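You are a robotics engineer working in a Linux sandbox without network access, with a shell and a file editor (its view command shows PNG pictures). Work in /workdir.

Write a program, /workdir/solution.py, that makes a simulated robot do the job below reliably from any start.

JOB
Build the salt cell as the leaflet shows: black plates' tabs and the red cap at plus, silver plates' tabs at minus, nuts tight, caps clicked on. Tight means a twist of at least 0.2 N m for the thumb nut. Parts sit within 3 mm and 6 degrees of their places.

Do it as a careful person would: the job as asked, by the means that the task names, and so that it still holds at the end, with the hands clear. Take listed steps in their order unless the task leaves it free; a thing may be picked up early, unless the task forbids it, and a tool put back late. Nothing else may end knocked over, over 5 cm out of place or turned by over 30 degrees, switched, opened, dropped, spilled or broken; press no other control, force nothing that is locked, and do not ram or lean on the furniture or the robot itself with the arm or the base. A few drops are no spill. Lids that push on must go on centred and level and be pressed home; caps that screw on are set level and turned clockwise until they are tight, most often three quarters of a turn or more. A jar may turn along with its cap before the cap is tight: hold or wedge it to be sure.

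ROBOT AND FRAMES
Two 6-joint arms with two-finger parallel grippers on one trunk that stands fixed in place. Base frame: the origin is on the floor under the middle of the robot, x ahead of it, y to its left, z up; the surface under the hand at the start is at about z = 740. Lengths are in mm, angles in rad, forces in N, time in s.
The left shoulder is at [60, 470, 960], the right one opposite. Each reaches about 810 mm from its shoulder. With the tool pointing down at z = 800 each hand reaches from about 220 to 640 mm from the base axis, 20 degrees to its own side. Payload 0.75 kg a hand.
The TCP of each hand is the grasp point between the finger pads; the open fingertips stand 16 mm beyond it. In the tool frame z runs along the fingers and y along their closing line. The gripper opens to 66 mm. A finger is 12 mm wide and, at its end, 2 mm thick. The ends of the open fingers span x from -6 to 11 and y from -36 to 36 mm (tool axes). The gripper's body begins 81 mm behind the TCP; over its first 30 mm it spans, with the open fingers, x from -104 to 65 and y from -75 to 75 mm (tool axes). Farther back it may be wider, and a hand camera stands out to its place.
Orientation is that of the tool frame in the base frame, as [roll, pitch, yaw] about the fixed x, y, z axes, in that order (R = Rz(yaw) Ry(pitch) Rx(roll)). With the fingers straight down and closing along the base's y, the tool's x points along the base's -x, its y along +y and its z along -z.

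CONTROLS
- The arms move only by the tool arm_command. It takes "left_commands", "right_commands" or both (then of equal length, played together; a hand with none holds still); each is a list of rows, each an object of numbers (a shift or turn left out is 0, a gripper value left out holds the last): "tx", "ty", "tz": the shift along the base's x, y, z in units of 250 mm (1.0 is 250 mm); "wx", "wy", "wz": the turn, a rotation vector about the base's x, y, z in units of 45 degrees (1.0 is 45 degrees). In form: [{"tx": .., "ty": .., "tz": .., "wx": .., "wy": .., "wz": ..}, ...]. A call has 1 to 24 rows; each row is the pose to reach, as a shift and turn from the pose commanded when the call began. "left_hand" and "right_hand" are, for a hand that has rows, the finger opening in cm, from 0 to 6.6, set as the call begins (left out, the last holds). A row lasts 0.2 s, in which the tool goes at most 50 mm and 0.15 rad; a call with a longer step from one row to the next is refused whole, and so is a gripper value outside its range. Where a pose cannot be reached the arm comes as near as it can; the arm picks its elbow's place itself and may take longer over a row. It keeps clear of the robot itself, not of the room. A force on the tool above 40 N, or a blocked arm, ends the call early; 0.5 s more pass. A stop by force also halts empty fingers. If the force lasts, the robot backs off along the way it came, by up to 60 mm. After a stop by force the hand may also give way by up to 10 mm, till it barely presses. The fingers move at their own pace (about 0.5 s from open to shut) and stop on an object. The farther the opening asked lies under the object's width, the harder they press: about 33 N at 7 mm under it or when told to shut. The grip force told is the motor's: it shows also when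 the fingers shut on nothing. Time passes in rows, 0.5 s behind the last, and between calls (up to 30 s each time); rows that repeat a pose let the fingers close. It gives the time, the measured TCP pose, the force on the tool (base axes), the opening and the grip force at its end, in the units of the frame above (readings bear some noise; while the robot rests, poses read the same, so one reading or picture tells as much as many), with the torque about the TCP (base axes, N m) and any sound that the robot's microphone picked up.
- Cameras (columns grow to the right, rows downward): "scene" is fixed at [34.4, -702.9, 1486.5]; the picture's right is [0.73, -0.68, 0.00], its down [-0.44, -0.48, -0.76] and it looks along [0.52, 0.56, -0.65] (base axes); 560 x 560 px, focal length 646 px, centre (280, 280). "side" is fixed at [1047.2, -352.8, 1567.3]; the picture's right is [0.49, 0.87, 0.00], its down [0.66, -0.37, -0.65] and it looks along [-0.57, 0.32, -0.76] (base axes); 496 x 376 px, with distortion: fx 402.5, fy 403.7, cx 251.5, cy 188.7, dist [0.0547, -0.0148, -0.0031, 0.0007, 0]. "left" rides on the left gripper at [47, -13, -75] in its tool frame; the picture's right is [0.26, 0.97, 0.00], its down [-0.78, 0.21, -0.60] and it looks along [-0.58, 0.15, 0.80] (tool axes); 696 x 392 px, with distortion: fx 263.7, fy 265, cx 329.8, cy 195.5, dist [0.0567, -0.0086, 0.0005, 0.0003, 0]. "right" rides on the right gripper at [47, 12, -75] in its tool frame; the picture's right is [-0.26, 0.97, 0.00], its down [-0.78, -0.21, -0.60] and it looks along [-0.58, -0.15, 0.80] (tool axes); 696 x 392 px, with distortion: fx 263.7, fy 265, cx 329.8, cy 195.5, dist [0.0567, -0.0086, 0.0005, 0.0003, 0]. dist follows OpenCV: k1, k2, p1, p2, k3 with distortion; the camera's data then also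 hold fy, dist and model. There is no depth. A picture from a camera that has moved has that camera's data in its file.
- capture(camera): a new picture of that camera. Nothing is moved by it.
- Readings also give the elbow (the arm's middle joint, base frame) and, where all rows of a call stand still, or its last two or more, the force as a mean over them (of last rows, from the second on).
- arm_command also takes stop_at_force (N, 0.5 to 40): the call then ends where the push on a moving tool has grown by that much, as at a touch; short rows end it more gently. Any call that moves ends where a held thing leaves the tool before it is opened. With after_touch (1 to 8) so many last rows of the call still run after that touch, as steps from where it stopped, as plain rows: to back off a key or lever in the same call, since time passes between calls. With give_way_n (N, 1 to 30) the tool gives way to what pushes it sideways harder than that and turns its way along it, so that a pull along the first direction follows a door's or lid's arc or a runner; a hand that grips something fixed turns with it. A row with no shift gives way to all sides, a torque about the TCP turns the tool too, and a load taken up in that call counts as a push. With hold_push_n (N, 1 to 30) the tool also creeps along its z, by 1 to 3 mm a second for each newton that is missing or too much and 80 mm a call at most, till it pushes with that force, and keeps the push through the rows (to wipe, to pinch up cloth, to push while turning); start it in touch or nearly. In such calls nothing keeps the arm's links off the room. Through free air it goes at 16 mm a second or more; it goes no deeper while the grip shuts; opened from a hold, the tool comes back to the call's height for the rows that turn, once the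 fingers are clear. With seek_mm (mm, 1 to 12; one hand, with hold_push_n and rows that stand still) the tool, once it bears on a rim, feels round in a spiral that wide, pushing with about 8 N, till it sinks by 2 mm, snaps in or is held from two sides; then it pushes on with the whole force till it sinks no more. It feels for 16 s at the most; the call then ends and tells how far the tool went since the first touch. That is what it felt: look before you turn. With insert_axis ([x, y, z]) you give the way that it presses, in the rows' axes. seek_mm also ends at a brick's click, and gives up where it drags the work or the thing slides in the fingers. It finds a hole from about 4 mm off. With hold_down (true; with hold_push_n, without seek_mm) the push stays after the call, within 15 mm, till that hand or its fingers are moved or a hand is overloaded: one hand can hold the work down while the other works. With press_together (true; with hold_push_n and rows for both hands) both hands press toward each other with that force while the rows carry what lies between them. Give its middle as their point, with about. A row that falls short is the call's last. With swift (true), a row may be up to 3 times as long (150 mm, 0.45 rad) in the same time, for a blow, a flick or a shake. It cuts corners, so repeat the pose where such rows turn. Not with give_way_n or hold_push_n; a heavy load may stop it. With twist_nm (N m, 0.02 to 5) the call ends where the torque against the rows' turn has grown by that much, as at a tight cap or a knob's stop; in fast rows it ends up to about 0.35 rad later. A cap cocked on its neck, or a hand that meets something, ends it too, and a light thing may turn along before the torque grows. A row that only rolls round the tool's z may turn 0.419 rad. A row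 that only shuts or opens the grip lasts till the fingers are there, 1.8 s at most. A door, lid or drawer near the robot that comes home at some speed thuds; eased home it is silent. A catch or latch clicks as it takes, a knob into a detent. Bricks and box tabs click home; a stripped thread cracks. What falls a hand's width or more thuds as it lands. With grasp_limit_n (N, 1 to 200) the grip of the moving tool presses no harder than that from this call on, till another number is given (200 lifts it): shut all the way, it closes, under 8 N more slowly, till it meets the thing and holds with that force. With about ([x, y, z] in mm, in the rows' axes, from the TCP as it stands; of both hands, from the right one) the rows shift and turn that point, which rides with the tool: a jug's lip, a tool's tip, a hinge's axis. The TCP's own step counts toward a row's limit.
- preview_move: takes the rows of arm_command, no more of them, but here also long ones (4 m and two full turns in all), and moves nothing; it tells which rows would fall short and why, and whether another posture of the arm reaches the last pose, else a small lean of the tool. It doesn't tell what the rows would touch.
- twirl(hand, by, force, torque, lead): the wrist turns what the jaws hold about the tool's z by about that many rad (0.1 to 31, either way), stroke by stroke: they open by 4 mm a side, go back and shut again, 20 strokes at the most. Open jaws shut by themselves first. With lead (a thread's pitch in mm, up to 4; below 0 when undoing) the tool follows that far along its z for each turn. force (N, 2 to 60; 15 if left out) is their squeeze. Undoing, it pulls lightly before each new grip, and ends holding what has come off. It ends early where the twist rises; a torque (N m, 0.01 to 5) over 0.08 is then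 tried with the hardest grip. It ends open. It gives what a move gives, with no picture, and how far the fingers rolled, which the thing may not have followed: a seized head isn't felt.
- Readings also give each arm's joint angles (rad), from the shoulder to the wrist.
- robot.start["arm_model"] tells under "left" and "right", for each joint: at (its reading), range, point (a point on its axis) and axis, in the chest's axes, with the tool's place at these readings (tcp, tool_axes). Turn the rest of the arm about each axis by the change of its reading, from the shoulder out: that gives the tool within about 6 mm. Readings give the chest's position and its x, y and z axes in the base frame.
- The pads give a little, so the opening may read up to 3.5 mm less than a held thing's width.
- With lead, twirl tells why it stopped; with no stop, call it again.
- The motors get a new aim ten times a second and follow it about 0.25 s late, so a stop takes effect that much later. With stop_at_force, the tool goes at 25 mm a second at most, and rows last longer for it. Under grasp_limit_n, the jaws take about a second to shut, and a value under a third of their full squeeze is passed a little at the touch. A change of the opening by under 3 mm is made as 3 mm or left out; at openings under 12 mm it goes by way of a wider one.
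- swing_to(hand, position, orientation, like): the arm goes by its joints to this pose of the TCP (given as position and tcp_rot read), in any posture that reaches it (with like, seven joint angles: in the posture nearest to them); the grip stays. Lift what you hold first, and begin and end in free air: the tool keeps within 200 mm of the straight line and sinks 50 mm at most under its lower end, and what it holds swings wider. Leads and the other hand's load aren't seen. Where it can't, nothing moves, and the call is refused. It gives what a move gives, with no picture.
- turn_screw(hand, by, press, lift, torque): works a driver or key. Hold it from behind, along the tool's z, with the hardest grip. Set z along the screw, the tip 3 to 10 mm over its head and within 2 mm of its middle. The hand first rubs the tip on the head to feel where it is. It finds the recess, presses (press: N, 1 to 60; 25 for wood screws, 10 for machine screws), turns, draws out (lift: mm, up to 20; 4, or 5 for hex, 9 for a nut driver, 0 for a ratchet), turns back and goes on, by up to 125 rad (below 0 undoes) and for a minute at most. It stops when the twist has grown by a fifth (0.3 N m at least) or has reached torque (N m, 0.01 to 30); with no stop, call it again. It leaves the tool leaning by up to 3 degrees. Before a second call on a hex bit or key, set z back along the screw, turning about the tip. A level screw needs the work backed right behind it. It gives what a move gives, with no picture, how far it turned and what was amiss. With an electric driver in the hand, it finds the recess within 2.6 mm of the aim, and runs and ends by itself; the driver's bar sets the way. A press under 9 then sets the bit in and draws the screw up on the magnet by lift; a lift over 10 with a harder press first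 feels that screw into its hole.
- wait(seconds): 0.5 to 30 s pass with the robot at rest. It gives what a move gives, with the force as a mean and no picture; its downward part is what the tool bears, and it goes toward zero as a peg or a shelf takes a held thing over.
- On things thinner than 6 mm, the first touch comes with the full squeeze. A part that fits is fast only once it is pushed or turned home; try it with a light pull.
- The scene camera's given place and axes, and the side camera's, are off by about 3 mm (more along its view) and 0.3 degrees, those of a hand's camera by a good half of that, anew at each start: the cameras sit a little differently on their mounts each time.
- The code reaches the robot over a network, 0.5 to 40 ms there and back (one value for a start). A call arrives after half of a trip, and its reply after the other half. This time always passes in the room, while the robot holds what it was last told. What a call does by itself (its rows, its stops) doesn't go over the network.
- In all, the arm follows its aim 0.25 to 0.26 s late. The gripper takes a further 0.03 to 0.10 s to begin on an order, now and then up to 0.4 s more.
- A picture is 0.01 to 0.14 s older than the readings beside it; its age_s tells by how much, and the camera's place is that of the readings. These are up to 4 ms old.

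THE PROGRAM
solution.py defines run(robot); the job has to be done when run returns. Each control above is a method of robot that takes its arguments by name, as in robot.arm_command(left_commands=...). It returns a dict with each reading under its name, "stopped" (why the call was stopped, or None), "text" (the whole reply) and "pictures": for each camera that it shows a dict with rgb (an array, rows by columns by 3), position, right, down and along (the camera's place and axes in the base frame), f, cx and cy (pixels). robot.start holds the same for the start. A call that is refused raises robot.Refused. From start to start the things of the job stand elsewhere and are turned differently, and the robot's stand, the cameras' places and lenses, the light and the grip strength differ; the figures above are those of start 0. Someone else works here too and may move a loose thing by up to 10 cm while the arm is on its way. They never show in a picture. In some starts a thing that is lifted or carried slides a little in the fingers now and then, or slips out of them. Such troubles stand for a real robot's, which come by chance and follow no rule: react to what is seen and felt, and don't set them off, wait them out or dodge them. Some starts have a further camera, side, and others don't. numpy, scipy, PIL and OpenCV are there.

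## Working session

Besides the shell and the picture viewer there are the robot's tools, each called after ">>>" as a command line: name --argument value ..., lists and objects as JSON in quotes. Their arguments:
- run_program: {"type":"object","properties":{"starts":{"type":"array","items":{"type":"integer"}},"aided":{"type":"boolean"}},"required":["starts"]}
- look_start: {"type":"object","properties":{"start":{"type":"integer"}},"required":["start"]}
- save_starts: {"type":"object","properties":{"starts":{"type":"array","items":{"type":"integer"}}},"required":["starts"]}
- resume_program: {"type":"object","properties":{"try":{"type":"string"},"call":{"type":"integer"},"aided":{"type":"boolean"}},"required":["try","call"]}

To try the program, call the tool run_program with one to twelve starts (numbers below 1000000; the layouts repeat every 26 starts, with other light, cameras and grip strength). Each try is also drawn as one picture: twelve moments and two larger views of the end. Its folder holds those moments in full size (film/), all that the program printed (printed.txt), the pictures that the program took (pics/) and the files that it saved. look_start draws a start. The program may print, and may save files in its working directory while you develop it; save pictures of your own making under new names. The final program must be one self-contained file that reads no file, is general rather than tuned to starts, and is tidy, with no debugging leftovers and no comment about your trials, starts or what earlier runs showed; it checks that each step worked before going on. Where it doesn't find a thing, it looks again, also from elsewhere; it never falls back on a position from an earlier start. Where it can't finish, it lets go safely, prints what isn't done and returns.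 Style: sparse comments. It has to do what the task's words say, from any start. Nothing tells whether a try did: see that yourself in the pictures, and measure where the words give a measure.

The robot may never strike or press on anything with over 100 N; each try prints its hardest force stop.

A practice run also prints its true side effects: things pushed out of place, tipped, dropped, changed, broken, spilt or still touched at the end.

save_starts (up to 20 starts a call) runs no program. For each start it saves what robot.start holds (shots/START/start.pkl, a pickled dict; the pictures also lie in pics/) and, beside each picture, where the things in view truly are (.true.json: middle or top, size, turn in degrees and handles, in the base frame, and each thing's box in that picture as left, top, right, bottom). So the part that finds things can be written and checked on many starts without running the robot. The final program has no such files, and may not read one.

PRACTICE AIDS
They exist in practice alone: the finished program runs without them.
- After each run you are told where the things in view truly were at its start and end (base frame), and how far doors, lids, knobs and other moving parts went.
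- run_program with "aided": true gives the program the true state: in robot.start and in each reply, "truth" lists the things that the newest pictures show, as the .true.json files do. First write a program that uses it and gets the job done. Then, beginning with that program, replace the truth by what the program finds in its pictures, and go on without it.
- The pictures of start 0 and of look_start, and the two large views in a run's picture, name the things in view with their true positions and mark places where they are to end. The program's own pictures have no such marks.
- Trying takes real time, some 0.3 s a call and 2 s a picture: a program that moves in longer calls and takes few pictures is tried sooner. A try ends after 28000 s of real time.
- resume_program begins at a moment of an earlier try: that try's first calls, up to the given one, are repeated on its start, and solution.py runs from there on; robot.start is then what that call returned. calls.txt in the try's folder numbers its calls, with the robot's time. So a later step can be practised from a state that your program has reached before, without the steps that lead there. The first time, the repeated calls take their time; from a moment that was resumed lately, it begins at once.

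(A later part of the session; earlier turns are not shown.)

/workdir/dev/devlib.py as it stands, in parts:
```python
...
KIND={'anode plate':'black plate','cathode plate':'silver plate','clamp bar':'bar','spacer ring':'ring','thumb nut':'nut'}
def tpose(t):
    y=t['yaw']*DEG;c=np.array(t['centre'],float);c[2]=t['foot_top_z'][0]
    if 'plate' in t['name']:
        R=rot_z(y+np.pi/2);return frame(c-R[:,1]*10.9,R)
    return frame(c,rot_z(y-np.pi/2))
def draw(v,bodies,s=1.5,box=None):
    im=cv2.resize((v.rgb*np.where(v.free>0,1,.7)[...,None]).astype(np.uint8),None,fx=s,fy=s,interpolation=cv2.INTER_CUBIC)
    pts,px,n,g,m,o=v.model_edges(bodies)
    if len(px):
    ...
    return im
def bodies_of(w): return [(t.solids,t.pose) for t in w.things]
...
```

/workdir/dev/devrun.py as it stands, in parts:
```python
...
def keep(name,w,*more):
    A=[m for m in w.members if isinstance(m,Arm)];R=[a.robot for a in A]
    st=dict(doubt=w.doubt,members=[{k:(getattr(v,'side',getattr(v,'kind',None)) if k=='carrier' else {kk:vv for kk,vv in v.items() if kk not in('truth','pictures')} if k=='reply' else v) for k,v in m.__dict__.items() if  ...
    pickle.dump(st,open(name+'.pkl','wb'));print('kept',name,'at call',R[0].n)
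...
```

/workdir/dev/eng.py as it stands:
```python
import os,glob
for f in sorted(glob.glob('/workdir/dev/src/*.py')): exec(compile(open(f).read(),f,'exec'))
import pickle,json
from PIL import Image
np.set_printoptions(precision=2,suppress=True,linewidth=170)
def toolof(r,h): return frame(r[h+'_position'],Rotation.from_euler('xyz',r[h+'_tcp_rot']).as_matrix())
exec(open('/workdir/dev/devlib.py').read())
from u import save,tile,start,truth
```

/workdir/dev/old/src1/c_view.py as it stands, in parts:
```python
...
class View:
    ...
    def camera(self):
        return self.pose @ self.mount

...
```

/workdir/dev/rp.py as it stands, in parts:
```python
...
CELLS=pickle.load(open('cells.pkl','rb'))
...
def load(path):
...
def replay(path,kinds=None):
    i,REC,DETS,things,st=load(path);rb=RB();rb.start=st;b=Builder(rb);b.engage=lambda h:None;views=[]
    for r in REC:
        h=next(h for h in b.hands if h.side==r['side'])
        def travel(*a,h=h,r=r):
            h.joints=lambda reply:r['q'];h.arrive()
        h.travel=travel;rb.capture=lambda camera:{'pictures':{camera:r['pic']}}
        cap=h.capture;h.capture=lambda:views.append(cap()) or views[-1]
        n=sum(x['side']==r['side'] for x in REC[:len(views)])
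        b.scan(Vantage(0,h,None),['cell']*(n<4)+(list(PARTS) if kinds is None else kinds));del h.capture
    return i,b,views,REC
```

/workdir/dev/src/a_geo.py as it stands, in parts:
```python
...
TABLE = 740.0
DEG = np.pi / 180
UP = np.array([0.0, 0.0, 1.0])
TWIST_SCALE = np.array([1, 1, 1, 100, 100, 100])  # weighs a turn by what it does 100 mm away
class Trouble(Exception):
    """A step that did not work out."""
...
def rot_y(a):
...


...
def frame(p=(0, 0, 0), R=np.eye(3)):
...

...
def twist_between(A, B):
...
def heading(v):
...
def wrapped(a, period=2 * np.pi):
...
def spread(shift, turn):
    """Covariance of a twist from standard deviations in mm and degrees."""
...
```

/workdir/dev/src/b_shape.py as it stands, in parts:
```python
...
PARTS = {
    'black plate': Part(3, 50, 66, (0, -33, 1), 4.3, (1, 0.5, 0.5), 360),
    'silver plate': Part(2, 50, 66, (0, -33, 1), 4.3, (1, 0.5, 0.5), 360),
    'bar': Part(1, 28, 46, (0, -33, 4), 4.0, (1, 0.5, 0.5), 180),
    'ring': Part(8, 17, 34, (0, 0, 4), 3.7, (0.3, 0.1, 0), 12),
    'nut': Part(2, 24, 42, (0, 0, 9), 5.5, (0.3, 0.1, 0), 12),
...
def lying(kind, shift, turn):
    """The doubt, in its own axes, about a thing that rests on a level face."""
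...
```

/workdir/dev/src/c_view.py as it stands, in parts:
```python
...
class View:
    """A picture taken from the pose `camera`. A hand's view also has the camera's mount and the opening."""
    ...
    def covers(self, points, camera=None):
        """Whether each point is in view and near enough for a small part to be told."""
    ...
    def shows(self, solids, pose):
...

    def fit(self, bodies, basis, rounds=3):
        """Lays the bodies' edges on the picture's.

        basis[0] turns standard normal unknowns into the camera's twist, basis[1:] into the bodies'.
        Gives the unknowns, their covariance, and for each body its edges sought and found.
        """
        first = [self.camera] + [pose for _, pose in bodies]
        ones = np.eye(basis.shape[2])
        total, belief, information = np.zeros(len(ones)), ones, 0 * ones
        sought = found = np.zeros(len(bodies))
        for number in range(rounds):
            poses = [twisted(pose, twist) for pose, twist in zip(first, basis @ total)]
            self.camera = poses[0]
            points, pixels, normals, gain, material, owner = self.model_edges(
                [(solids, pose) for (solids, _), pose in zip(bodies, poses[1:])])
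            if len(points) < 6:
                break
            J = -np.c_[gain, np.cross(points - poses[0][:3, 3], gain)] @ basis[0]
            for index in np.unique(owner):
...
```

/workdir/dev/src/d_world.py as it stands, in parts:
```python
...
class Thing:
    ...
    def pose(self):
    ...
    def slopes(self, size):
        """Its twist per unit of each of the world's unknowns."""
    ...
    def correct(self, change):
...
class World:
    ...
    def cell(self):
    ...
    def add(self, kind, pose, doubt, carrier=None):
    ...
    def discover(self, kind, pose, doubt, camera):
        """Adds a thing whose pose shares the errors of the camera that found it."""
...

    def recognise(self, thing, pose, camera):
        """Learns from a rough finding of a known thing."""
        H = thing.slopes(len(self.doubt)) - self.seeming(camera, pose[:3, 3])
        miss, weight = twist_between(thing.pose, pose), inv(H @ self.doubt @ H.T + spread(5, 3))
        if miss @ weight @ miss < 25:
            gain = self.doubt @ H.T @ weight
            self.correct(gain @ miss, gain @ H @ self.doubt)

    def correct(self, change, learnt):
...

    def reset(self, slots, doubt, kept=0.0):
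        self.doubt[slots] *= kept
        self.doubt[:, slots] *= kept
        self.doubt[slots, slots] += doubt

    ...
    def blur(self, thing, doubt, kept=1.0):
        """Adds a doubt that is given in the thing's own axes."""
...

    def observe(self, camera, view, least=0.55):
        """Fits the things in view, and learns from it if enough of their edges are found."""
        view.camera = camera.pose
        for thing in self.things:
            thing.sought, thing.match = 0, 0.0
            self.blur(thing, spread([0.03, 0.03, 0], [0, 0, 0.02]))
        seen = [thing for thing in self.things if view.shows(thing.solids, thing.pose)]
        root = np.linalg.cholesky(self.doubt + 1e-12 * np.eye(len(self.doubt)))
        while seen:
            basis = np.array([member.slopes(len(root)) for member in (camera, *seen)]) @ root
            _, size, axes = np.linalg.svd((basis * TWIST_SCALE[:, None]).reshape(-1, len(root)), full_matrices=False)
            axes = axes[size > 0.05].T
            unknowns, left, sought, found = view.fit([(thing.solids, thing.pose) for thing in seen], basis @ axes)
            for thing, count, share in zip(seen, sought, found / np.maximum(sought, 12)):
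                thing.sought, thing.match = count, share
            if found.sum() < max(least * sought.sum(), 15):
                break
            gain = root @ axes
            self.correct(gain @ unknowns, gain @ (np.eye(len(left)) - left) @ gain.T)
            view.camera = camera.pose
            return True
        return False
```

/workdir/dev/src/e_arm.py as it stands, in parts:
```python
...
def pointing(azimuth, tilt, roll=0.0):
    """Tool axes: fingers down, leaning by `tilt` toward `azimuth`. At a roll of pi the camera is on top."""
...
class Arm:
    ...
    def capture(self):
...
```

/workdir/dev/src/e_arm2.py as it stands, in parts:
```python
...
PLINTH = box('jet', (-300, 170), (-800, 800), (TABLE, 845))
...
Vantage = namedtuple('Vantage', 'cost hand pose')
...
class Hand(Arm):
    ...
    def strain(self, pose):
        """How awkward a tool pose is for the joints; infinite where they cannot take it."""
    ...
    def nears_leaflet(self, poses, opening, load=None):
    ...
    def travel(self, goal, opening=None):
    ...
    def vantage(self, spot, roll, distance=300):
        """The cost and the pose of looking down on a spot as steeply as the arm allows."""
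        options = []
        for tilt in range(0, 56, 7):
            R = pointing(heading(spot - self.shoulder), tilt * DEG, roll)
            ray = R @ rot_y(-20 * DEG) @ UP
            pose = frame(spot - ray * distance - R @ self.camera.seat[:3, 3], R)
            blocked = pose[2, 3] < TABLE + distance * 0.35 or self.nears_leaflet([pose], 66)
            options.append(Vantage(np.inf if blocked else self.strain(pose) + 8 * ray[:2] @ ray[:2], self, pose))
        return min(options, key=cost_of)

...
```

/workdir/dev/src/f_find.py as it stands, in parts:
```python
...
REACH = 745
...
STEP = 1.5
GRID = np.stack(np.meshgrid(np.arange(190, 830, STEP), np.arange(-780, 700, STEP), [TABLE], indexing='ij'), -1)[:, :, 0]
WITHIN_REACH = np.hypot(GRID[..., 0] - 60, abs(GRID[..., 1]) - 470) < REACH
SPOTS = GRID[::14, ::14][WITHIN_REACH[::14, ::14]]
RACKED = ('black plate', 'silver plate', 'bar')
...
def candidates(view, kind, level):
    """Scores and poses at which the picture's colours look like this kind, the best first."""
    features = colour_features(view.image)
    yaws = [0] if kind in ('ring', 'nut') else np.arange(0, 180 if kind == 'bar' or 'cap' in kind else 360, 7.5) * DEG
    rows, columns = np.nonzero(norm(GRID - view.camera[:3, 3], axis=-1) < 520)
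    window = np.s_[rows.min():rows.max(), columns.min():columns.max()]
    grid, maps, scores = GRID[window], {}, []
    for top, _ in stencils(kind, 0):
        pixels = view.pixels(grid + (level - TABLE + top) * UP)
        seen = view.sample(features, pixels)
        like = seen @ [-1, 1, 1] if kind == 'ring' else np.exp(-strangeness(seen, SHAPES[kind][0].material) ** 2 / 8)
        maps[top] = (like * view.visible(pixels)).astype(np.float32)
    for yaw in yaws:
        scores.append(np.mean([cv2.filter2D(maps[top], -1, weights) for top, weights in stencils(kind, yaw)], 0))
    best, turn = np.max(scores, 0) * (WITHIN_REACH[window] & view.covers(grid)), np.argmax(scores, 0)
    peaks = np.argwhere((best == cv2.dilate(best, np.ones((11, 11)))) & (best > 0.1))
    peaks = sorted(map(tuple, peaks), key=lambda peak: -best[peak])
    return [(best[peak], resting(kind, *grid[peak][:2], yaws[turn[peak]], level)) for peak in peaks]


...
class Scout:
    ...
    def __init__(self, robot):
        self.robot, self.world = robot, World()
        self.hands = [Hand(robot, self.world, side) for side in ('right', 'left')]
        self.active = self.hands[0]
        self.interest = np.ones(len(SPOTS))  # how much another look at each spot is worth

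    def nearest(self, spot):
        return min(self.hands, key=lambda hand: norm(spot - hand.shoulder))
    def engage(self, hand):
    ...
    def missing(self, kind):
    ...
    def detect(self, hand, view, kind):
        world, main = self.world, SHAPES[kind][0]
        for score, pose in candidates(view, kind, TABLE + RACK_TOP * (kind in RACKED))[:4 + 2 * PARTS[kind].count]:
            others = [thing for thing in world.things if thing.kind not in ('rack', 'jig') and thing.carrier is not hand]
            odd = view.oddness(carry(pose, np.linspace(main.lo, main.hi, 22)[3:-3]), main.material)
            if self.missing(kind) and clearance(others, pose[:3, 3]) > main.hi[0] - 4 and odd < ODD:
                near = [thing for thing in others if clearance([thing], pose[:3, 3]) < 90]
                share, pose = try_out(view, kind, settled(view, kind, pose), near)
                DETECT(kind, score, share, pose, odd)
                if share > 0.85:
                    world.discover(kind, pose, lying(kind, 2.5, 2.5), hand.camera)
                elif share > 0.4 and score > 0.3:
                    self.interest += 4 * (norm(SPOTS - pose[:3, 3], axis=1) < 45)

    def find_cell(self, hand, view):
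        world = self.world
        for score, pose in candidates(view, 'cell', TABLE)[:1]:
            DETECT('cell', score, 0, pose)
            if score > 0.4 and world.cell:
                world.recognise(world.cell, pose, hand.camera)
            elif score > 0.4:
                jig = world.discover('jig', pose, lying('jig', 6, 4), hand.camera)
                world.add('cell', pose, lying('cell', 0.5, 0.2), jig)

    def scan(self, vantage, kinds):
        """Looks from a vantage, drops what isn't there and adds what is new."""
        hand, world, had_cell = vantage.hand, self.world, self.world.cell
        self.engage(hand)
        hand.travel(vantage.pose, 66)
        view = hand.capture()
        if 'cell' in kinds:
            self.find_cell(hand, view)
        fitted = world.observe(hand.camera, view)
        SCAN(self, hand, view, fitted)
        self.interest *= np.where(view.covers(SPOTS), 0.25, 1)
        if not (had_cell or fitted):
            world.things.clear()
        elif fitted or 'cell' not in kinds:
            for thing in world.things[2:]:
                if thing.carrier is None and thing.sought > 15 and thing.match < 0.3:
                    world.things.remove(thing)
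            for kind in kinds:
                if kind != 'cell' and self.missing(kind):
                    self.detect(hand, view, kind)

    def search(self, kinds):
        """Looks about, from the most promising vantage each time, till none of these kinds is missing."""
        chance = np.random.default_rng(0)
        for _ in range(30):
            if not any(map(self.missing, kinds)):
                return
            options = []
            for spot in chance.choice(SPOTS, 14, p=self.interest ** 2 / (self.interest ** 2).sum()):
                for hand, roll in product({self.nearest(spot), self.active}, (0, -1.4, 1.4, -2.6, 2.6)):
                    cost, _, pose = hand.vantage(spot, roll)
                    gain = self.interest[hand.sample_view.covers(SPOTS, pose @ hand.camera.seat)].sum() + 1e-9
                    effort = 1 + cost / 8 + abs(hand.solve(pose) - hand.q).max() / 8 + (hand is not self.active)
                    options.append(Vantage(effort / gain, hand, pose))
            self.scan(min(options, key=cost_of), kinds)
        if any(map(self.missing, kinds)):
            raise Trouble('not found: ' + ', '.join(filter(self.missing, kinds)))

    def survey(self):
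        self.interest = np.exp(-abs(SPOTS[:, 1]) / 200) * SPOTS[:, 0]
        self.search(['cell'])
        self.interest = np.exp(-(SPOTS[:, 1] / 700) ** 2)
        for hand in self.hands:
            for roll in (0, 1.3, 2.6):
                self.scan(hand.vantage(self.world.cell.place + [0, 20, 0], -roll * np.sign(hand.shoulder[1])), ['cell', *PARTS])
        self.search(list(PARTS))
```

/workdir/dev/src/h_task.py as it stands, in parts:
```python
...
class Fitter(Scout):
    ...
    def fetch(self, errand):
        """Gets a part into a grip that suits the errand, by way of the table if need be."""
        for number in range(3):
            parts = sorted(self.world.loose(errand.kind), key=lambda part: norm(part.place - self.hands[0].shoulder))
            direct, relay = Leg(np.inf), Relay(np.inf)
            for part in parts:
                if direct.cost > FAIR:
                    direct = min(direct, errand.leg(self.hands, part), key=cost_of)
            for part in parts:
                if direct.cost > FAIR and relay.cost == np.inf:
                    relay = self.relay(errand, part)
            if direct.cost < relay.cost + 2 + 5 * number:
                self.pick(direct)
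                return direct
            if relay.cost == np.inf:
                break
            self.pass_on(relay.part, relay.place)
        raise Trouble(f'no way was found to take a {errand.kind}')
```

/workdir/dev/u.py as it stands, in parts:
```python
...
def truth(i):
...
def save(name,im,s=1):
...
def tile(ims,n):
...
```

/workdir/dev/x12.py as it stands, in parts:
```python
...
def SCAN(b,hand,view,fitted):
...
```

```bash
cd /workdir/dev; sed -i "s/not in('robot','world','camera','solids')/not in('robot','world','camera','solids','sample_view')/" devrun.py; cat > s5.py <<'EOF'
exec(open('rp.py').read())
for path in sys.argv[1:]:
    i,REC,DETS,things,st=load(path);tr=[(KIND[t['name']],tpose(t)) for t in truth(i)]+[('cell',frame((*CELLS[i],TABLE)))]
    print(path,''.join(r['side'][0] if r['fitted'] else r['side'][0].upper() for r in REC))
    out=[]
    for k,p in things:
        c=[q for kk,q in tr if kk==k]
        if c:
            q=min(c,key=lambda q:norm(p[:2,3]-q[:2,3]));t=twist_between(q,p)
            out.append('%s(%.0f %.0f %.0f%s)'%(k[:2],*t[:3],'' if k in('ring','nut') else ' %.1f°'%(wrapped(t[5],np.pi if k=='bar' else 2*np.pi)/DEG)))
        elif 'cap' in k: out.append('%s%s %.0f'%(k,p[:2,3].round(),heading(p[:3,2])/DEG))
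    print('  ',*out)
EOF
python s5.py /workdir/runs/027_*; python - <<'EOF'
exec(open('/workdir/dev/rp.py').read())
i,REC,DETS,things,st=load('/workdir/runs/027_start16')
for k,s,sh,p,odd in DETS:
    if k=='black plate': print('%.2f %.2f %.1f'%(s,sh,odd),p[:3,3].round(),round(heading(p[:3,1])/DEG))
i,REC,DETS,things,st=load('/workdir/runs/027_start14')
for r in REC[-3:]: print(r['side'],r['q'])
EOF
tail -5 /workdir/runs/027_start14/calls.txt | cut -c1-400
```

```text
/workdir/runs/027_start1 rrrrllllrrrl
   ce(-2 -6 0 -0.4°) si(-3 -6 -0 -0.7°) ri(-1 -5 -0) ri(-0 -5 -0) ri(-3 -5 -0) black cap[470. -49.] -11 ri(-0 -4 -0) red cap[425.  76.] -162 bl(0 -6 0 -0.1°) bl(1 -6 0 -0.2°) si(-4 -5 0 -0.5°) ba(-4 -6 0 -0.6°) ri(-4 -4 -0) ri(-4 -5 0) ri(-2 -4 -0) ri(-0 -5 -0) nu(-1 -4 -0) nu(-2 -5 -0) bl(1 -6 -0 -0.2°)
/workdir/runs/027_start14 rrrrlllllLLrrrr
   ce(5 -3 0 -0.4°) si(4 -4 0 -1.0°) si(3 -4 -0 -0.9°) ri(5 -4 0) black cap[454. -65.] 110 nu(5 -3 0) ri(4 -3 -0) ri(4 -2 0) ri(6 -2 -0) red cap[373. -11.] 142 nu(6 -2 -0) bl(7 -3 -0 0.0°) ri(6 -3 0) ri(7 -2 0) ri(4 -3 0) ri(4 -2 0) ba(3 -4 -0 -1.0°) bl(8 -3 -0 -0.1°)
/workdir/runs/027_start16 RrrrrlllLlrrrrrLLlllrrrrrLLllLLlrrrRrr
   ce(5 -4 0 -0.1°) si(4 -4 0 -0.3°) ri(4 -2 -0) ri(5 -3 -0) nu(4 -3 -0) black cap[445.   5.] 11 ri(6 -3 -0) bl(6 -4 0 -0.2°) bl(6 -3 0 -0.2°) ri(6 -3 -0) red cap[345.  14.] 104 si(4 -4 0 -0.3°) ba(4 -4 0 -0.2°) ri(4 -2 -0) ri(4 -4 -0) ri(6 -3 0) ri(5 -3 -0) nu(5 -3 0)
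/workdir/runs/027_start22 rrrrLllLrrrr
   ce(3 0 -0 -0.5°) ri(4 3 0) red cap[397. -38.] 35 bl(3 5 0 -0.2°) ri(3 2 -0) ri(2 3 0) ri(3 -1 0) nu(2 3 -0) bl(5 3 0 -0.7°) ri(-5 -2 0) si(1 -1 -0 -0.2°) si(1 -0 -0 -0.2°) ri(-1 1 -0) nu(3 2 -0) ba(-0 -1 0 -0.4°) bl(4 2 0 -0.6°) ri(4 4 -0) ri(4 4 -0) black cap[468. -97.] 27
/workdir/runs/027_start4 rrrrllllrrrl
   ce(-3 -2 0 -0.1°) ri(-3 -2 -0) nu(-2 -2 -0) red cap[448.  26.] -53 ri(-3 -2 -0) ri(-3 -1 -0) nu(-2 -2 0) ri(-3 -1 -0) black cap[441. -86.] 133 bl(-2 -2 0 -0.5°) ri(-2 -1 -0) ri(-2 -1 0) si(-3 -2 -0 -0.5°) ri(-3 -1 -0) si(-3 -2 0 -0.6°) ba(-3 -2 0 -0.5°) ri(-3 -2 -0) bl(-1 -1 0 -0.1°) bl(-1 -1 0 -0.3°)
/workdir/runs/027_start7 rrrrllllllrrlll
   ce(1 2 0 0.3°) red cap[472.  29.] -78 si(2 3 0 0.7°) ri(1 1 -0) nu(3 2 -0) ri(1 1 0) nu(2 2 -0) black cap[431. -99.] 69 bl(1 2 0 0.2°) ri(1 2 -0) ri(-0 1 -0) bl(-0 3 0 0.4°) ri(1 1 0) ri(1 1 -0) si(2 2 -0 0.8°) ri(3 2 -0) ri(4 2 0) ba(3 3 -0 0.8°) bl(1 2 0 0.4°)
0.32 0.40 2.1 [ 589. -268.  754.] -179
0.26 0.23 1.9 [ 564. -203.  754.] 0
0.26 0.36 2.1 [ 622. -348.  754.] -180
0.24 0.25 1.9 [ 607. -203.  754.] -179
0.25 0.26 1.8 [ 583. -212.  754.] -7
0.35 0.32 1.1 [ 760. -179.  740.] 71
0.29 0.03 2.2 [271.  45. 740.] 46
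0.28 0.07 2.3 [ 312. -264.  740.] 133
0.26 0.06 2.3 [ 313. -206.  740.] 46
0.25 0.06 1.9 [ 426. -379.  740.] -45
0.25 0.08 1.7 [ 449. -401.  740.] 131
0.23 0.17 2.2 [ 723. -190.  740.] -49
0.51 0.31 0.6 [634. 168. 754.] 10
0.31 0.11 2.2 [599. 125. 740.] 64
0.18 0.32 2.3 [688. -55. 740.] 8
0.56 0.48 0.5 [636. 166. 754.] 9
0.34 0.23 0.7 [653. 206. 740.] 60
0.32 0.08 1.9 [417. 108. 740.] -60
0.28 0.23 1.9 [463. -42. 754.] -90
0.27 0.45 0.5 [667. 220. 740.] 99
0.25 0.12 1.8 [448.  46. 740.] -65
0.48 0.37 0.5 [570. 210. 740.] -88
0.44 0.10 0.5 [541. 233. 740.] -155
0.33 0.28 1.0 [574. 124. 740.] 92
0.31 0.31 2.0 [543. 161. 740.] -172
0.29 0.10 2.1 [538. 183. 740.] 155
0.27 0.17 0.5 [560. 135. 740.] -111
0.27 0.15 1.8 [412. 145. 740.] -135
0.56 1.00 0.6 [615. 161. 754.] 10
0.47 0.34 0.5 [622. 244. 754.] 10
0.33 0.19 2.0 [458. 365. 740.] -12
0.27 0.33 1.2 [623. 326. 754.] -170
0.27 0.11 0.9 [548. 651. 740.] 138
0.26 0.31 0.9 [642. 329. 740.] -171
0.24 0.18 0.6 [640. 348. 740.] -157
0.24 0.26 1.1 [618. 335. 740.] 162
0.60 0.87 0.5 [602. 241. 754.] 10
0.26 0.03 1.7 [180.  82. 740.] 0
0.23 0.04 1.7 [185. -44. 740.] -16
0.21 0.10 1.8 [221. -53. 740.] -15
0.20 0.18 1.7 [223.  81. 740.] -175
0.26 0.17 1.9 [ 674. -465.  740.] 127
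0.25 0.18 2.1 [ 695. -328.  740.] 2
0.24 0.09 1.8 [ 298. -513.  740.] -145
0.24 0.15 2.2 [ 720. -318.  740.] 86
0.24 0.14 1.9 [ 483. -502.  740.] 85
0.23 0.19 1.9 [ 527. -488.  740.] 0
0.23 0.11 2.0 [ 508. -536.  740.] 81
0.23 0.19 1.7 [ 797. -281.  740.] 86
0.22 0.01 2.0 [ 505. -577.  740.] -89
0.22 0.06 1.9 [ 506. -560.  740.] 88
0.28 0.03 2.2 [ 444. -343.  740.] 15
0.27 0.16 1.6 [ 448. -506.  740.] 113
0.26 0.12 1.7 [ 659. -447.  740.] 90
0.26 0.31 2.2 [ 642. -118.  754.] -90
0.25 0.12 2.2 [ 413. -394.  740.] -72
0.23 0.20 1.4 [ 659. -410.  740.] 89
0.23 0.13 1.6 [ 479. -481.  740.] 1
0.23 0.17 2.2 [ 698. -159.  740.] -58
0.28 0.02 1.6 [185. 262. 740.] 0
0.26 0.05 1.7 [179. 129. 740.] 174
0.26 0.21 2.2 [ 435. -157.  740.] -19
0.26 0.08 1.5 [ 204. -445.  740.] -7
0.24 0.01 1.9 [ 382. -574.  740.] 90
0.23 0.03 2.0 [ 382. -590.  740.] 90
0.23 0.01 2.0 [ 382. -609.  740.] 89
0.23 0.07 2.1 [ 214. -629.  740.] 29
0.23 0.09 2.0 [ 381. -633.  740.] -88
0.23 0.12 1.2 [ 183. -482.  740.] -82
0.22 0.37 1.3 [ 199. -481.  740.] -90
0.21 0.06 1.9 [ 340. -592.  740.] -2
0.39 0.27 0.8 [245. 656. 740.] -71
0.31 0.29 0.6 [284. 658. 740.] 3
0.29 0.07 1.8 [204. 375. 740.] 0
0.29 0.03 1.7 [181. 376. 740.] 1
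0.27 0.09 2.2 [304. 374. 740.] 175
0.25 0.06 1.6 [205. 481. 740.] 152
0.25 0.16 0.8 [525. 630. 740.] -116
0.23 0.31 0.7 [477. 660. 740.] -176
0.22 0.12 2.3 [342. 375. 740.] 7
0.22 0.30 0.7 [345. 662. 740.] 0
0.48 0.20 0.5 [578. 314. 754.] -170
0.29 0.31 0.7 [412. 702. 740.] -166
0.29 0.18 2.0 [699. 692. 740.] 91
0.28 0.12 2.0 [548. 339. 740.] 83
0.27 0.18 1.9 [697. 653. 740.] -90
0.24 0.22 1.9 [701. 607. 740.] -90
0.24 0.13 1.9 [697. 635. 740.] -89
0.23 0.21 2.1 [704. 510. 740.] -92
0.29 0.15 2.2 [496. 288. 740.] -134
0.24 0.02 2.0 [180.  43. 740.] -1
0.21 0.18 2.0 [224.  44. 740.] 177
0.20 0.10 1.7 [194. 337. 740.] 159
0.20 0.15 1.7 [175.  89. 740.] 93
0.19 0.06 1.9 [174. 156. 740.] 156
0.18 0.13 1.7 [182. 121. 740.] -85
0.18 0.35 1.9 [200.  86. 740.] 90
0.18 0.23 1.6 [189. 375. 740.] 80
0.33 0.08 0.7 [ 215. -247.  740.] -59
0.31 0.29 0.7 [217. -65. 740.] 90
0.28 0.19 0.7 [ 200. -155.  740.] -1
0.28 0.19 0.7 [ 218. -156.  740.] 179
0.28 0.17 0.8 [ 216. -280.  740.] 90
0.28 0.08 0.7 [ 197. -206.  740.] 73
0.27 0.31 0.7 [ 216. -387.  740.] 90
0.26 0.08 0.8 [ 198. -394.  740.] -51
0.22 0.20 0.7 [221. -22. 740.] 3
0.21 0.12 2.1 [314.  42. 740.] 33
0.45 0.35 1.2 [486. 706. 740.] 0
0.41 0.21 1.0 [444. 673. 740.] -93
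0.38 0.32 1.2 [538. 705. 740.] 0
0.38 0.08 0.6 [649. 342. 740.] 54
0.36 0.17 0.6 [653. 324. 740.] 9
0.34 0.24 0.6 [631. 329. 754.] 9
0.34 0.19 0.8 [477. 622. 740.] 157
0.34 0.03 1.5 [ 792. -353.  740.] 105
0.32 0.27 1.4 [ 759. -351.  740.] -141
0.31 0.08 1.6 [ 742. -321.  740.] 1
0.28 0.02 1.9 [ 487. -544.  740.] -90
0.26 0.13 1.9 [ 485. -576.  740.] 90
0.26 0.11 1.9 [ 483. -601.  740.] -94
0.34 0.03 0.7 [ 200. -151.  740.] -39
0.30 0.06 1.6 [ 218. -166.  740.] 103
0.24 0.02 0.6 [ 193. -216.  740.] 149
0.22 0.10 0.5 [ 196. -370.  740.] -107
0.22 0.12 0.8 [ 210. -305.  740.] -86
0.22 0.10 0.8 [ 214. -291.  740.] -89
0.22 0.11 0.6 [ 210. -319.  740.] -86
0.22 0.10 1.3 [ 215. -279.  740.] -90
0.21 0.04 0.6 [ 201. -291.  740.] -118
0.21 0.05 0.6 [ 194. -271.  740.] 143
0.27 0.38 1.6 [ 495. -789.  740.] 180
0.26 0.05 1.8 [ 347. -595.  740.] 54
0.26 0.07 1.8 [ 333. -615.  740.] -125
0.22 0.20 2.3 [ 493. -436.  740.] 94
0.28 0.09 1.9 [ 765. -338.  740.] -78
0.27 0.07 1.8 [ 768. -356.  740.] 103
0.25 0.28 2.0 [ 758. -313.  740.] 86
0.24 0.12 1.9 [ 432. -594.  740.] -87
0.24 0.17 2.1 [ 778. -394.  740.] -63
0.25 0.05 2.1 [ 375. -606.  740.] 66
0.25 0.05 1.8 [ 430. -581.  740.] 160
0.24 0.49 1.5 [ 663. -789.  740.] -180
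0.23 0.49 1.5 [ 682. -789.  740.] -180
0.22 0.07 1.9 [ 450. -590.  740.] -19
0.22 0.09 1.8 [ 467. -596.  740.] -19
0.20 0.05 2.3 [ 629. -473.  740.] 64
0.37 0.15 1.1 [306. 697. 740.] 81
0.33 0.43 0.8 [261. 693. 740.] 180
0.24 0.07 1.5 [200. 435. 740.] -169
0.24 0.35 1.6 [201. 472. 740.] 90
0.24 0.31 0.9 [223. 676. 740.] -76
0.24 0.31 0.9 [226. 662. 740.] 105
0.23 0.18 1.1 [219. 712. 740.] -80
0.20 0.24 1.0 [185. 624. 740.] 1
0.18 0.15 1.0 [239. 698. 740.] 69
0.32 0.23 2.2 [396. 676. 740.] -142
0.31 0.11 1.7 [212. 493. 740.] 44
0.30 0.36 1.2 [285. 673. 740.] 135
0.28 0.18 2.2 [378. 658. 740.] -134
0.27 0.42 1.6 [201. 513. 740.] -90
0.24 0.24 2.0 [312. 647. 740.] 137
0.24 0.29 2.2 [402. 703. 740.] 87
0.17 0.21 1.6 [203. 553. 740.] 0
0.14 0.27 1.8 [233. 553. 740.] 180
0.48 0.28 0.4 [569. 317. 754.] -170
0.67 0.19 0.5 [195. 138. 740.] 90
0.67 0.21 0.5 [195. 114. 740.] 90
0.67 0.18 0.5 [195.  99. 740.] 90
0.53 0.05 0.5 [194. 232. 740.] -89
0.31 0.28 0.7 [ 194. -200.  740.] 90
0.24 0.20 0.7 [ 209. -205.  740.] -72
0.22 0.11 2.0 [336.  61. 740.] -132
0.21 0.28 0.7 [ 194. -154.  740.] 90
0.32 0.21 1.1 [463. 703. 740.] 89
0.31 0.29 0.8 [506. 654. 740.] -18
0.23 0.09 2.1 [685. 454. 740.] 62
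0.23 0.09 2.1 [677. 442. 740.] 74
0.22 0.23 2.2 [587. 550. 740.] 0
0.21 0.61 1.8 [672. 621. 740.] -180
0.35 0.15 1.7 [211. 519. 740.] 46
0.28 0.26 1.5 [193. 526. 740.] 75
0.23 0.05 2.1 [342. 379. 740.] 92
0.21 0.12 2.3 [450. 526. 740.] 115
0.20 0.06 2.3 [462. 501. 740.] -68
0.20 0.03 2.1 [473. 477. 740.] 113
0.17 0.43 2.0 [365. 623. 740.] 0
0.16 0.17 2.2 [392. 654. 740.] -71
0.15 0.28 2.3 [401. 551. 740.] 180
0.45 0.28 0.5 [544. 312. 754.] -170
0.34 0.24 1.0 [569. 366. 740.] 100
0.26 0.06 1.9 [ 386. -525.  740.] 70
0.26 0.12 1.9 [ 378. -550.  740.] 78
0.24 0.19 1.7 [ 492. -324.  740.] -43
0.24 0.08 1.7 [238. -50. 740.] 13
0.22 0.15 1.4 [ 222. -169.  740.] 174
0.22 0.06 1.4 [ 182. -157.  740.] -14
0.22 0.02 1.4 [ 194. -160.  740.] -15
0.23 0.41 1.8 [ 732. -147.  740.] -102
0.22 0.18 2.2 [ 659. -416.  740.] 90
0.30 0.11 2.0 [ 433. -149.  740.] -22
0.29 0.02 1.5 [190. 276. 740.] -7
0.28 0.02 1.6 [182. 135. 740.] -8
0.27 0.06 1.7 [209. 139. 740.] -177
0.25 0.15 1.7 [224. 271. 740.] 179
0.24 0.40 1.8 [463. -22. 754.] 90
0.29 0.06 1.4 [ 210. -443.  740.] -23
0.24 0.23 1.3 [ 197. -472.  740.] -90
0.23 0.06 1.9 [ 448. -597.  740.] 148
0.23 0.06 1.9 [ 427. -587.  740.] 148
0.21 0.07 2.0 [ 463. -552.  740.] -25
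0.20 0.08 1.9 [ 465. -581.  740.] 20
0.20 0.06 1.9 [ 436. -566.  740.] 24
0.33 0.16 1.7 [ 462. -655.  740.] -112
0.29 0.09 1.7 [ 522. -626.  740.] -20
0.23 0.11 1.7 [ 510. -638.  740.] -33
0.19 0.21 1.7 [ 498. -669.  740.] -5
0.18 0.08 2.0 [ 603. -661.  740.] -27
0.32 0.11 1.8 [ 496. -502.  740.] 96
0.29 0.03 2.3 [ 469. -401.  740.] 106
0.28 0.19 2.1 [ 698. -125.  740.] 121
0.27 0.20 2.1 [ 712. -150.  740.] -61
0.26 0.14 1.7 [ 534. -498.  740.] 180
0.26 0.08 1.7 [ 529. -483.  740.] 0
0.25 0.03 2.2 [ 557. -624.  740.] 52
right [-0.03  0.42  1.42  0.03  0.95  2.68]
right [0.04 0.64 1.09 0.02 0.94 2.67]
right [1.13 0.63 1.18 0.01 0.74 2.68]
34 79.0 s capture
35 85.4 s arm_command
36 87.5 s arm_command
37 88.5 s arm_command
38 89.5 s arm_command
```

```bash
cd /workdir/dev; python - <<'EOF'
p='src/f_find.py';s=open(p).read()
s=s.replace("np.arange(190, 830, STEP), np.arange(-780, 700, STEP)","np.arange(140, 880, STEP), np.arange(-820, 720, STEP)")
s=s.replace("WITHIN_REACH = np.hypot(GRID[..., 0] - 60, abs(GRID[..., 1]) - 470) < REACH\n","WITHIN_REACH = (np.hypot(GRID[..., 0] - 60, abs(GRID[..., 1]) - 470) < REACH) & (GRID[..., 0] > 215)\n")
s=s.replace("""                elif share > 0.4 and score > 0.3:
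                    self.interest += 4 * (norm(SPOTS - pose[:3, 3], axis=1) < 45)
""","""                elif score > 0.42 or share > 0.6:
                    around = norm(SPOTS - pose[:3, 3], axis=1) < main.hi[1] + 25
                    self.interest += around * self.patience * 150 / around.sum()
                    self.patience[around] *= 0.5
""")
s=s.replace("        self.interest = np.ones(len(SPOTS))  # how much another look at each spot is worth\n","        self.interest = np.ones(len(SPOTS))  # how much another look at each spot is worth\n        self.patience = np.ones(len(SPOTS))  # how much a doubtful find there adds to that\n")
s=s.replace("np.where(view.covers(SPOTS), 0.25, 1)","np.where(view.covers(SPOTS), 0.3, 1)")
s=s.replace("(best > 0.1))","(best > 0.25))")
s=s.replace("product({self.nearest(spot), self.active},","product({self.nearest(spot), self.nearest(spot + self.active.shoulder * [0, 0.3, 0])},")
open(p,'w').write(s)
p='src/e_arm2.py';s=open(p).read()
s=s.replace("blocked = pose[2, 3] < TABLE + distance * 0.35 or","blocked = pose[2, 3] < TABLE + distance * 0.35 or pose[0, 3] < PLINTH.hi[0] + 50 or")
open(p,'w').write(s)
EOF
cat > s6.py <<'EOF'
exec(open('rp.py').read())
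import eng;ims=[]
def SC(b,h,v,f):
    w=b.world
    if not f and any(t.sought for t in w.things) or h.side=='left' and len(seenl)==0:
        print(h.side,f,[(t.kind[:2],t.sought,round(t.match,2)) for t in w.things if t.sought],[(round(d[1],2),d[3][:2,3].round(),round(heading(d[3][:3,0])/DEG)) for d in DETS if d[0]=='cell'][-1]);ims.append(draw(v,bodies_of(w),1))
    if h.side=='left': seenl.append(1)
eng.SCAN=SC
for path in sys.argv[1:]:
    seenl=[];replay(path)
save('a',tile(ims[:6],2))
EOF
python s6.py /workdir/runs/027_start22 /workdir/runs/027_start14 /workdir/runs/027_start7
```

```text
left False [('ji', np.int64(69), np.float64(0.47)), ('ce', np.int64(352), np.float64(0.23)), ('ri', np.int64(56), np.float64(0.34)), ('bl', np.int64(29), np.float64(0.13)), ('ri', np.int64(54), np.float64(0.1))] (np.float32(0.4), array([ 554., -170.]), 15)
left False [('ji', np.int64(89), np.float64(0.81)), ('ce', np.int64(391), np.float64(0.54)), ('bl', np.int64(118), np.float64(0.99)), ('ri', np.int64(31), np.float64(0.2)), ('re', np.int64(50), np.float64(0.08)), ('bl', np.int64(31), np.float64(0.23)), ('ri', np.int64(56), np.float64(0.08)), ('ri', np.int64(10), np.float64(0.0))] (np.float32(0.37), array([ 544., -210.]), 0)
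left False [('ji', np.int64(21), np.float64(0.22)), ('ce', np.int64(110), np.float64(0.22)), ('bl', np.int64(87), np.float64(0.5)), ('bl', np.int64(41), np.float64(0.1)), ('ri', np.int64(55), np.float64(0.34))] (np.float32(0.42), array([638., -86.]), 90)
left True [('ji', np.int64(47), np.float64(0.96)), ('ce', np.int64(353), np.float64(0.94)), ('nu', np.int64(55), np.float64(1.0)), ('si', np.int64(38), np.float64(0.98)), ('si', np.int64(27), np.float64(0.97)), ('ri', np.int64(55), np.float64(1.0)), ('ri', np.int64(56), np.float64(0.96))] (np.float32(0.48), array([ 542., -128.]), 0)
left True [('ji', np.int64(81), np.float64(0.83)), ('ce', np.int64(347), np.float64(0.92)), ('bl', np.int64(91), np.float64(0.99)), ('si', np.int64(45), np.float64(0.99)), ('ri', np.int64(55), np.float64(1.0)), ('nu', np.int64(70), np.float64(0.89))] (np.float32(0.4), array([ 610., -110.]), 75)
```

View /workdir/v/a.png

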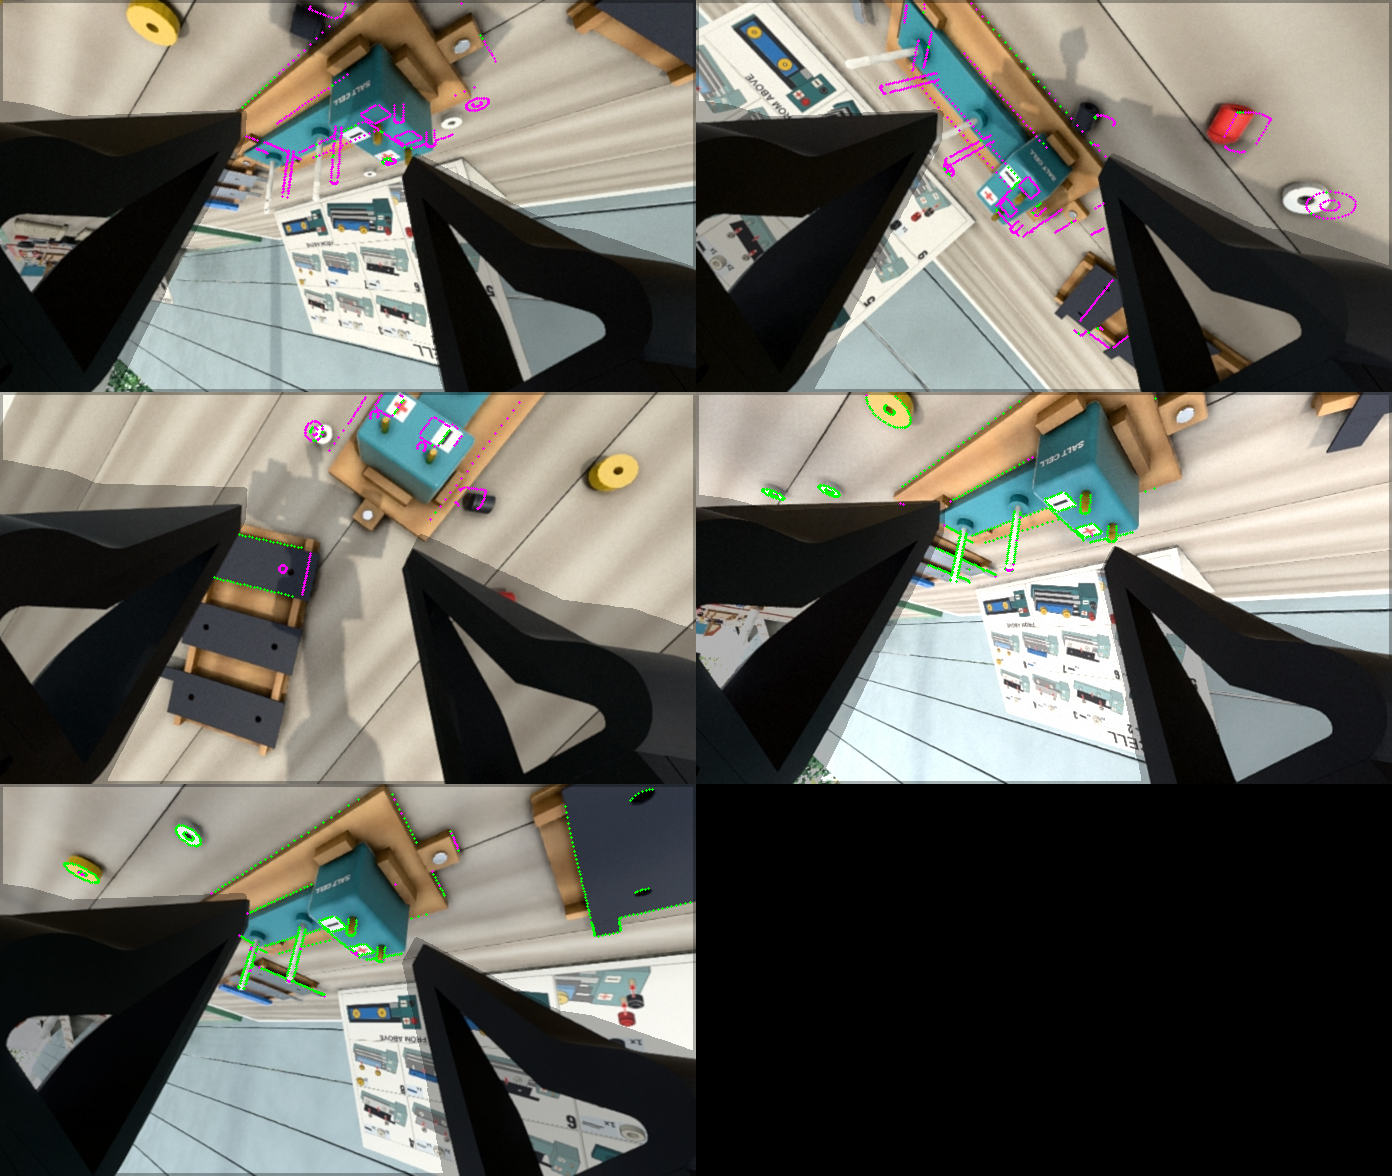

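```bash
cd /workdir/dev; python - <<'EOF'
p='src/d_world.py';s=open(p).read()
old=s[s.index("    def recognise("):s.index("    def reset(")]
s=s.replace(old,'')
old=s[s.index("    def observe("):]
new='''    def observe(self, camera, view, least=0.55, tries=1):
        """Fits the things in view, and learns from it if enough of their edges are found."""
        view.camera = camera.pose
        for thing in self.things:
            thing.sought, thing.match = 0, 0.0
            self.blur(thing, spread([0.03, 0.03, 0], [0, 0, 0.02]))
        seen = [thing for thing in self.things if view.shows(thing.solids, thing.pose)]
        if not seen:
            return False
        root = np.linalg.cholesky(self.doubt + 1e-12 * np.eye(len(self.doubt)))
        basis = np.array([member.slopes(len(root)) for member in (camera, *seen)]) @ root
        _, size, axes = np.linalg.svd((basis * TWIST_SCALE[:, None]).reshape(-1, len(root)), full_matrices=False)
        axes = axes[size > 0.05].T
        for number in range(tries):
            guess = np.random.default_rng(number).standard_normal(axes.shape[1]) * min(number, 1.2)
            unknowns, left, sought, found = view.fit([(thing.solids, thing.pose) for thing in seen], basis @ axes, guess)
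            for thing, count, share in zip(seen, sought, found / np.maximum(sought, 12)):
                thing.sought, thing.match = count, share
            if found.sum() >= max(least * sought.sum(), 15):
                gain = root @ axes
                self.doubt -= gain @ (np.eye(len(left)) - left) @ gain.T
                for member in self.members:
                    member.correct((gain @ unknowns)[member.slots])
                view.camera = camera.pose
                return True
        return False
'''
s=s.replace(old,new);open(p,'w').write(s)
p='src/c_view.py';s=open(p).read()
s=s.replace("def fit(self, bodies, basis, rounds=3):","def fit(self, bodies, basis, guess=0):")
s=s.replace("total, belief, information = np.zeros(len(ones)), ones, 0 * ones","total, belief, information = np.zeros(len(ones)) + guess, ones, 0 * ones")
s=s.replace("for number in range(rounds):","for number in range(3):")
open(p,'w').write(s)
p='src/f_find.py';s=open(p).read()
old=s[s.index("    def find_cell("):s.index("    def search(")]
new='''    def find_cell(self, hand, view):
        world = self.world
        for score, pose in candidates(view, 'cell', TABLE)[:2]:
            world.add('cell', pose, lying('cell', 0.5, 0.2), world.discover('jig', pose, lying('jig', 6, 4), hand.camera))
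            if world.observe(hand.camera, view, 0.8, 4):
                return
            world.things.clear()
            self.follow_up(pose, 120)

    def follow_up(self, pose, radius):
        around = norm(SPOTS - pose[:3, 3], axis=1) < radius
        self.interest += around * self.patience * 150 / max(around.sum(), 1)
        self.patience[around] *= 0.5

    def scan(self, vantage, kinds, least=0.55, tries=1):
        """Looks from a vantage, drops what isn't there and adds what is new. Tells whether known things fitted."""
        hand, world = vantage.hand, self.world
        self.engage(hand)
        hand.travel(vantage.pose, 66)
        view = hand.capture()
        self.interest *= np.where(view.covers(SPOTS), 0.3, 1)
        if not world.cell:
            return self.find_cell(hand, view)
        fitted = world.observe(hand.camera, view, least, tries)
        SCAN(self, hand, view, fitted)
        if fitted or tries == 1:
            for thing in world.things[2:]:
                if thing.carrier is None and thing.sought > 15 and thing.match < 0.3:
                    world.things.remove(thing)
            for kind in filter(self.missing, kinds):
                self.detect(hand, view, kind)
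        return fitted

'''
s=s.replace(old,new)
old=s[s.index("                elif score > 0.42"):s.index("    def find_cell(")]
s=s.replace(old,"                elif score > 0.42 or share > 0.6:\n                    self.follow_up(pose, main.hi[1] + 25)\n\n")
old=s[s.index("        for hand in self.hands:\n            for roll in (0, 1.3"):]
s=s.replace(old,'''        for hand in self.hands:
            fits = 0
            for roll in (1.3, 0, 2.6, 0.7, 2.0, -1.0):
                if fits < 3:
                    vantage = hand.vantage(self.world.cell.place + [0, 20, 0], -roll * np.sign(hand.shoulder[1]))
                    fits += self.scan(vantage, PARTS, 0.75, 15)
            if fits < 2:
                raise Trouble(f'the {hand.side} camera does not make out the cell')
        self.search(PARTS)
''')
open(p,'w').write(s)
p='src/e_arm2.py';s=open(p).read()
old=s[s.index("        for tilt in range(0, 56, 7):"):s.index("        return min(options, key=cost_of)")]
s=s.replace(old,'''        for tilt, more in product(range(0, 56, 7), (1, 1.3)):
            R = pointing(heading(spot - self.shoulder), tilt * DEG, roll)
            ray = R @ rot_y(-20 * DEG) @ UP
            pose = frame(spot - ray * distance * more - R @ self.camera.seat[:3, 3], R)
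            cost = self.strain(pose) + 8 * ray[:2] @ ray[:2] + 5 * (more - 1)
            if cost < np.inf and (pose[2, 3] < TABLE + distance * 0.45 or pose[0, 3] < PLINTH.hi[0] + 50
                                  or self.nears_leaflet([pose], 66)):
                cost = np.inf
            options.append(Vantage(cost, self, pose))
''')
open(p,'w').write(s)
p='rp.py';s=open(p).read()
s=s.replace("b.scan(Vantage(0,h,None),['cell']*(n<4)+(list(PARTS) if kinds is None else kinds))","b.scan(Vantage(0,h,None),list(PARTS) if kinds is None else kinds,*((.75,15) if n<(4 if h.side=='right' else 3) else ()))")
open(p,'w').write(s)
EOF
cat > s7.py <<'EOF'
exec(open('rp.py').read())
import eng
ft=View.fit;N=[0]
def fit(self,b,basis,guess=0):
    N[0]+=np.ndim(guess);return ft(self,b,basis,guess)
View.fit=fit
def SC(b,h,v,f):
    w=b.world;S=sum(t.sought for t in w.things)
    if N[0]: print('%s%d:%.2f'%(h.side[0] if f else h.side[0].upper(),N[0],sum(t.sought*t.match for t in w.things)/max(S,1)),end=' ')
    N[0]=0
eng.SCAN=SC
for path in sys.argv[1:]:
    i,b,v,R=replay(path);print('\n   ',i,[(k,b.missing(k)) for k in PARTS if b.missing(k)])
    tr=[(KIND[t['name']],tpose(t)) for t in truth(i)];E=np.array([min((t.place-q[:3,3] for k,q in tr if k==t.kind),key=norm) for t in b.world.things if t.kind in KIND.values()]);print('    spread',abs(E-np.median(E,0)).max(0))
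EOF
export OMP_NUM_THREADS=1 OPENBLAS_NUM_THREADS=1; python s7.py /workdir/runs/027_start{22,14,7} /workdir/runs/026_start0 > o0.txt & python s7.py /workdir/runs/027_start{1,4,16} /workdir/runs/026_start8 >o22.txt; wait; cat o0.txt o22.txt
```

```text
r2:0.95 r1:0.98 r1:0.98 l1:0.88 l1:0.93 l1:0.97 l1:0.96 r1:0.98 r1:1.00 r1:0.96 r1:0.96 
    22 []
    spread [2.65 1.46 0.07]
r2:0.95 r1:0.98 r1:0.93 l1:0.96 l1:0.97 l1:0.97 l1:0.95 l1:0.99 r1:0.98 r1:0.98 r1:0.97 r1:0.97 
    14 [('black plate', 1)]
    spread [2.94 1.67 0.06]
r2:0.95 r1:0.94 r1:0.97 l1:0.91 l1:0.96 l1:0.96 l1:0.94 l1:0.95 l1:0.95 r1:0.97 r1:0.97 l1:0.97 l1:0.97 l1:0.96 
    7 []
    spread [2.49 0.99 0.08]
r2:0.98 r1:0.97 r1:0.99 l1:0.95 l1:0.96 l1:0.98 l1:0.92 r1:1.00 r1:0.97 r1:1.00 r1:0.95 l1:0.99 l1:0.96 l1:0.98 l1:0.98 r1:0.98 
    0 [('silver plate', 2), ('bar', 1)]
    spread [1.74 1.4  0.11]
r2:0.98 r1:0.99 r1:0.98 l1:0.95 l1:0.98 l1:0.96 l1:0.98 r1:0.95 r1:0.99 r1:0.99 l1:0.93 
    1 []
    spread [2.93 1.44 0.11]
r2:0.98 r1:0.99 r1:0.96 l1:0.97 l1:0.94 l1:0.96 l1:0.95 r1:0.97 r1:0.97 r1:0.92 l1:0.99 
    4 []
    spread [1.57 0.85 0.06]
r6:0.94 r1:0.96 r1:0.98 r1:0.98 l1:0.97 l1:0.97 l1:0.97 l1:0.99 l1:1.00 r1:0.95 r1:0.99 r1:0.96 r1:0.97 r1:0.94 l1:0.98 l1:0.96 l1:0.94 r1:0.95 r1:0.97 r1:1.00 r1:1.00 r1:0.99 l1:0.96 l1:0.97 l1:0.96 r1:0.99 r1:0.98 r1:0.96 r1:0.98 r1:0.95 
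    16 [('black plate', 1)]
    spread [1.34 1.18 0.17]
r2:0.98 r1:0.99 r1:0.99 l1:0.96 l1:0.97 l1:0.96 l1:1.00 r1:1.00 r1:0.97 r1:0.98 r1:0.96 l1:0.96 l1:0.92 l1:1.00 r1:0.96 r1:0.97 r1:1.00 r1:0.92 r1:0.96 l1:1.00 
    8 [('black plate', 1)]
    spread [2.12 1.28 0.1 ]
```

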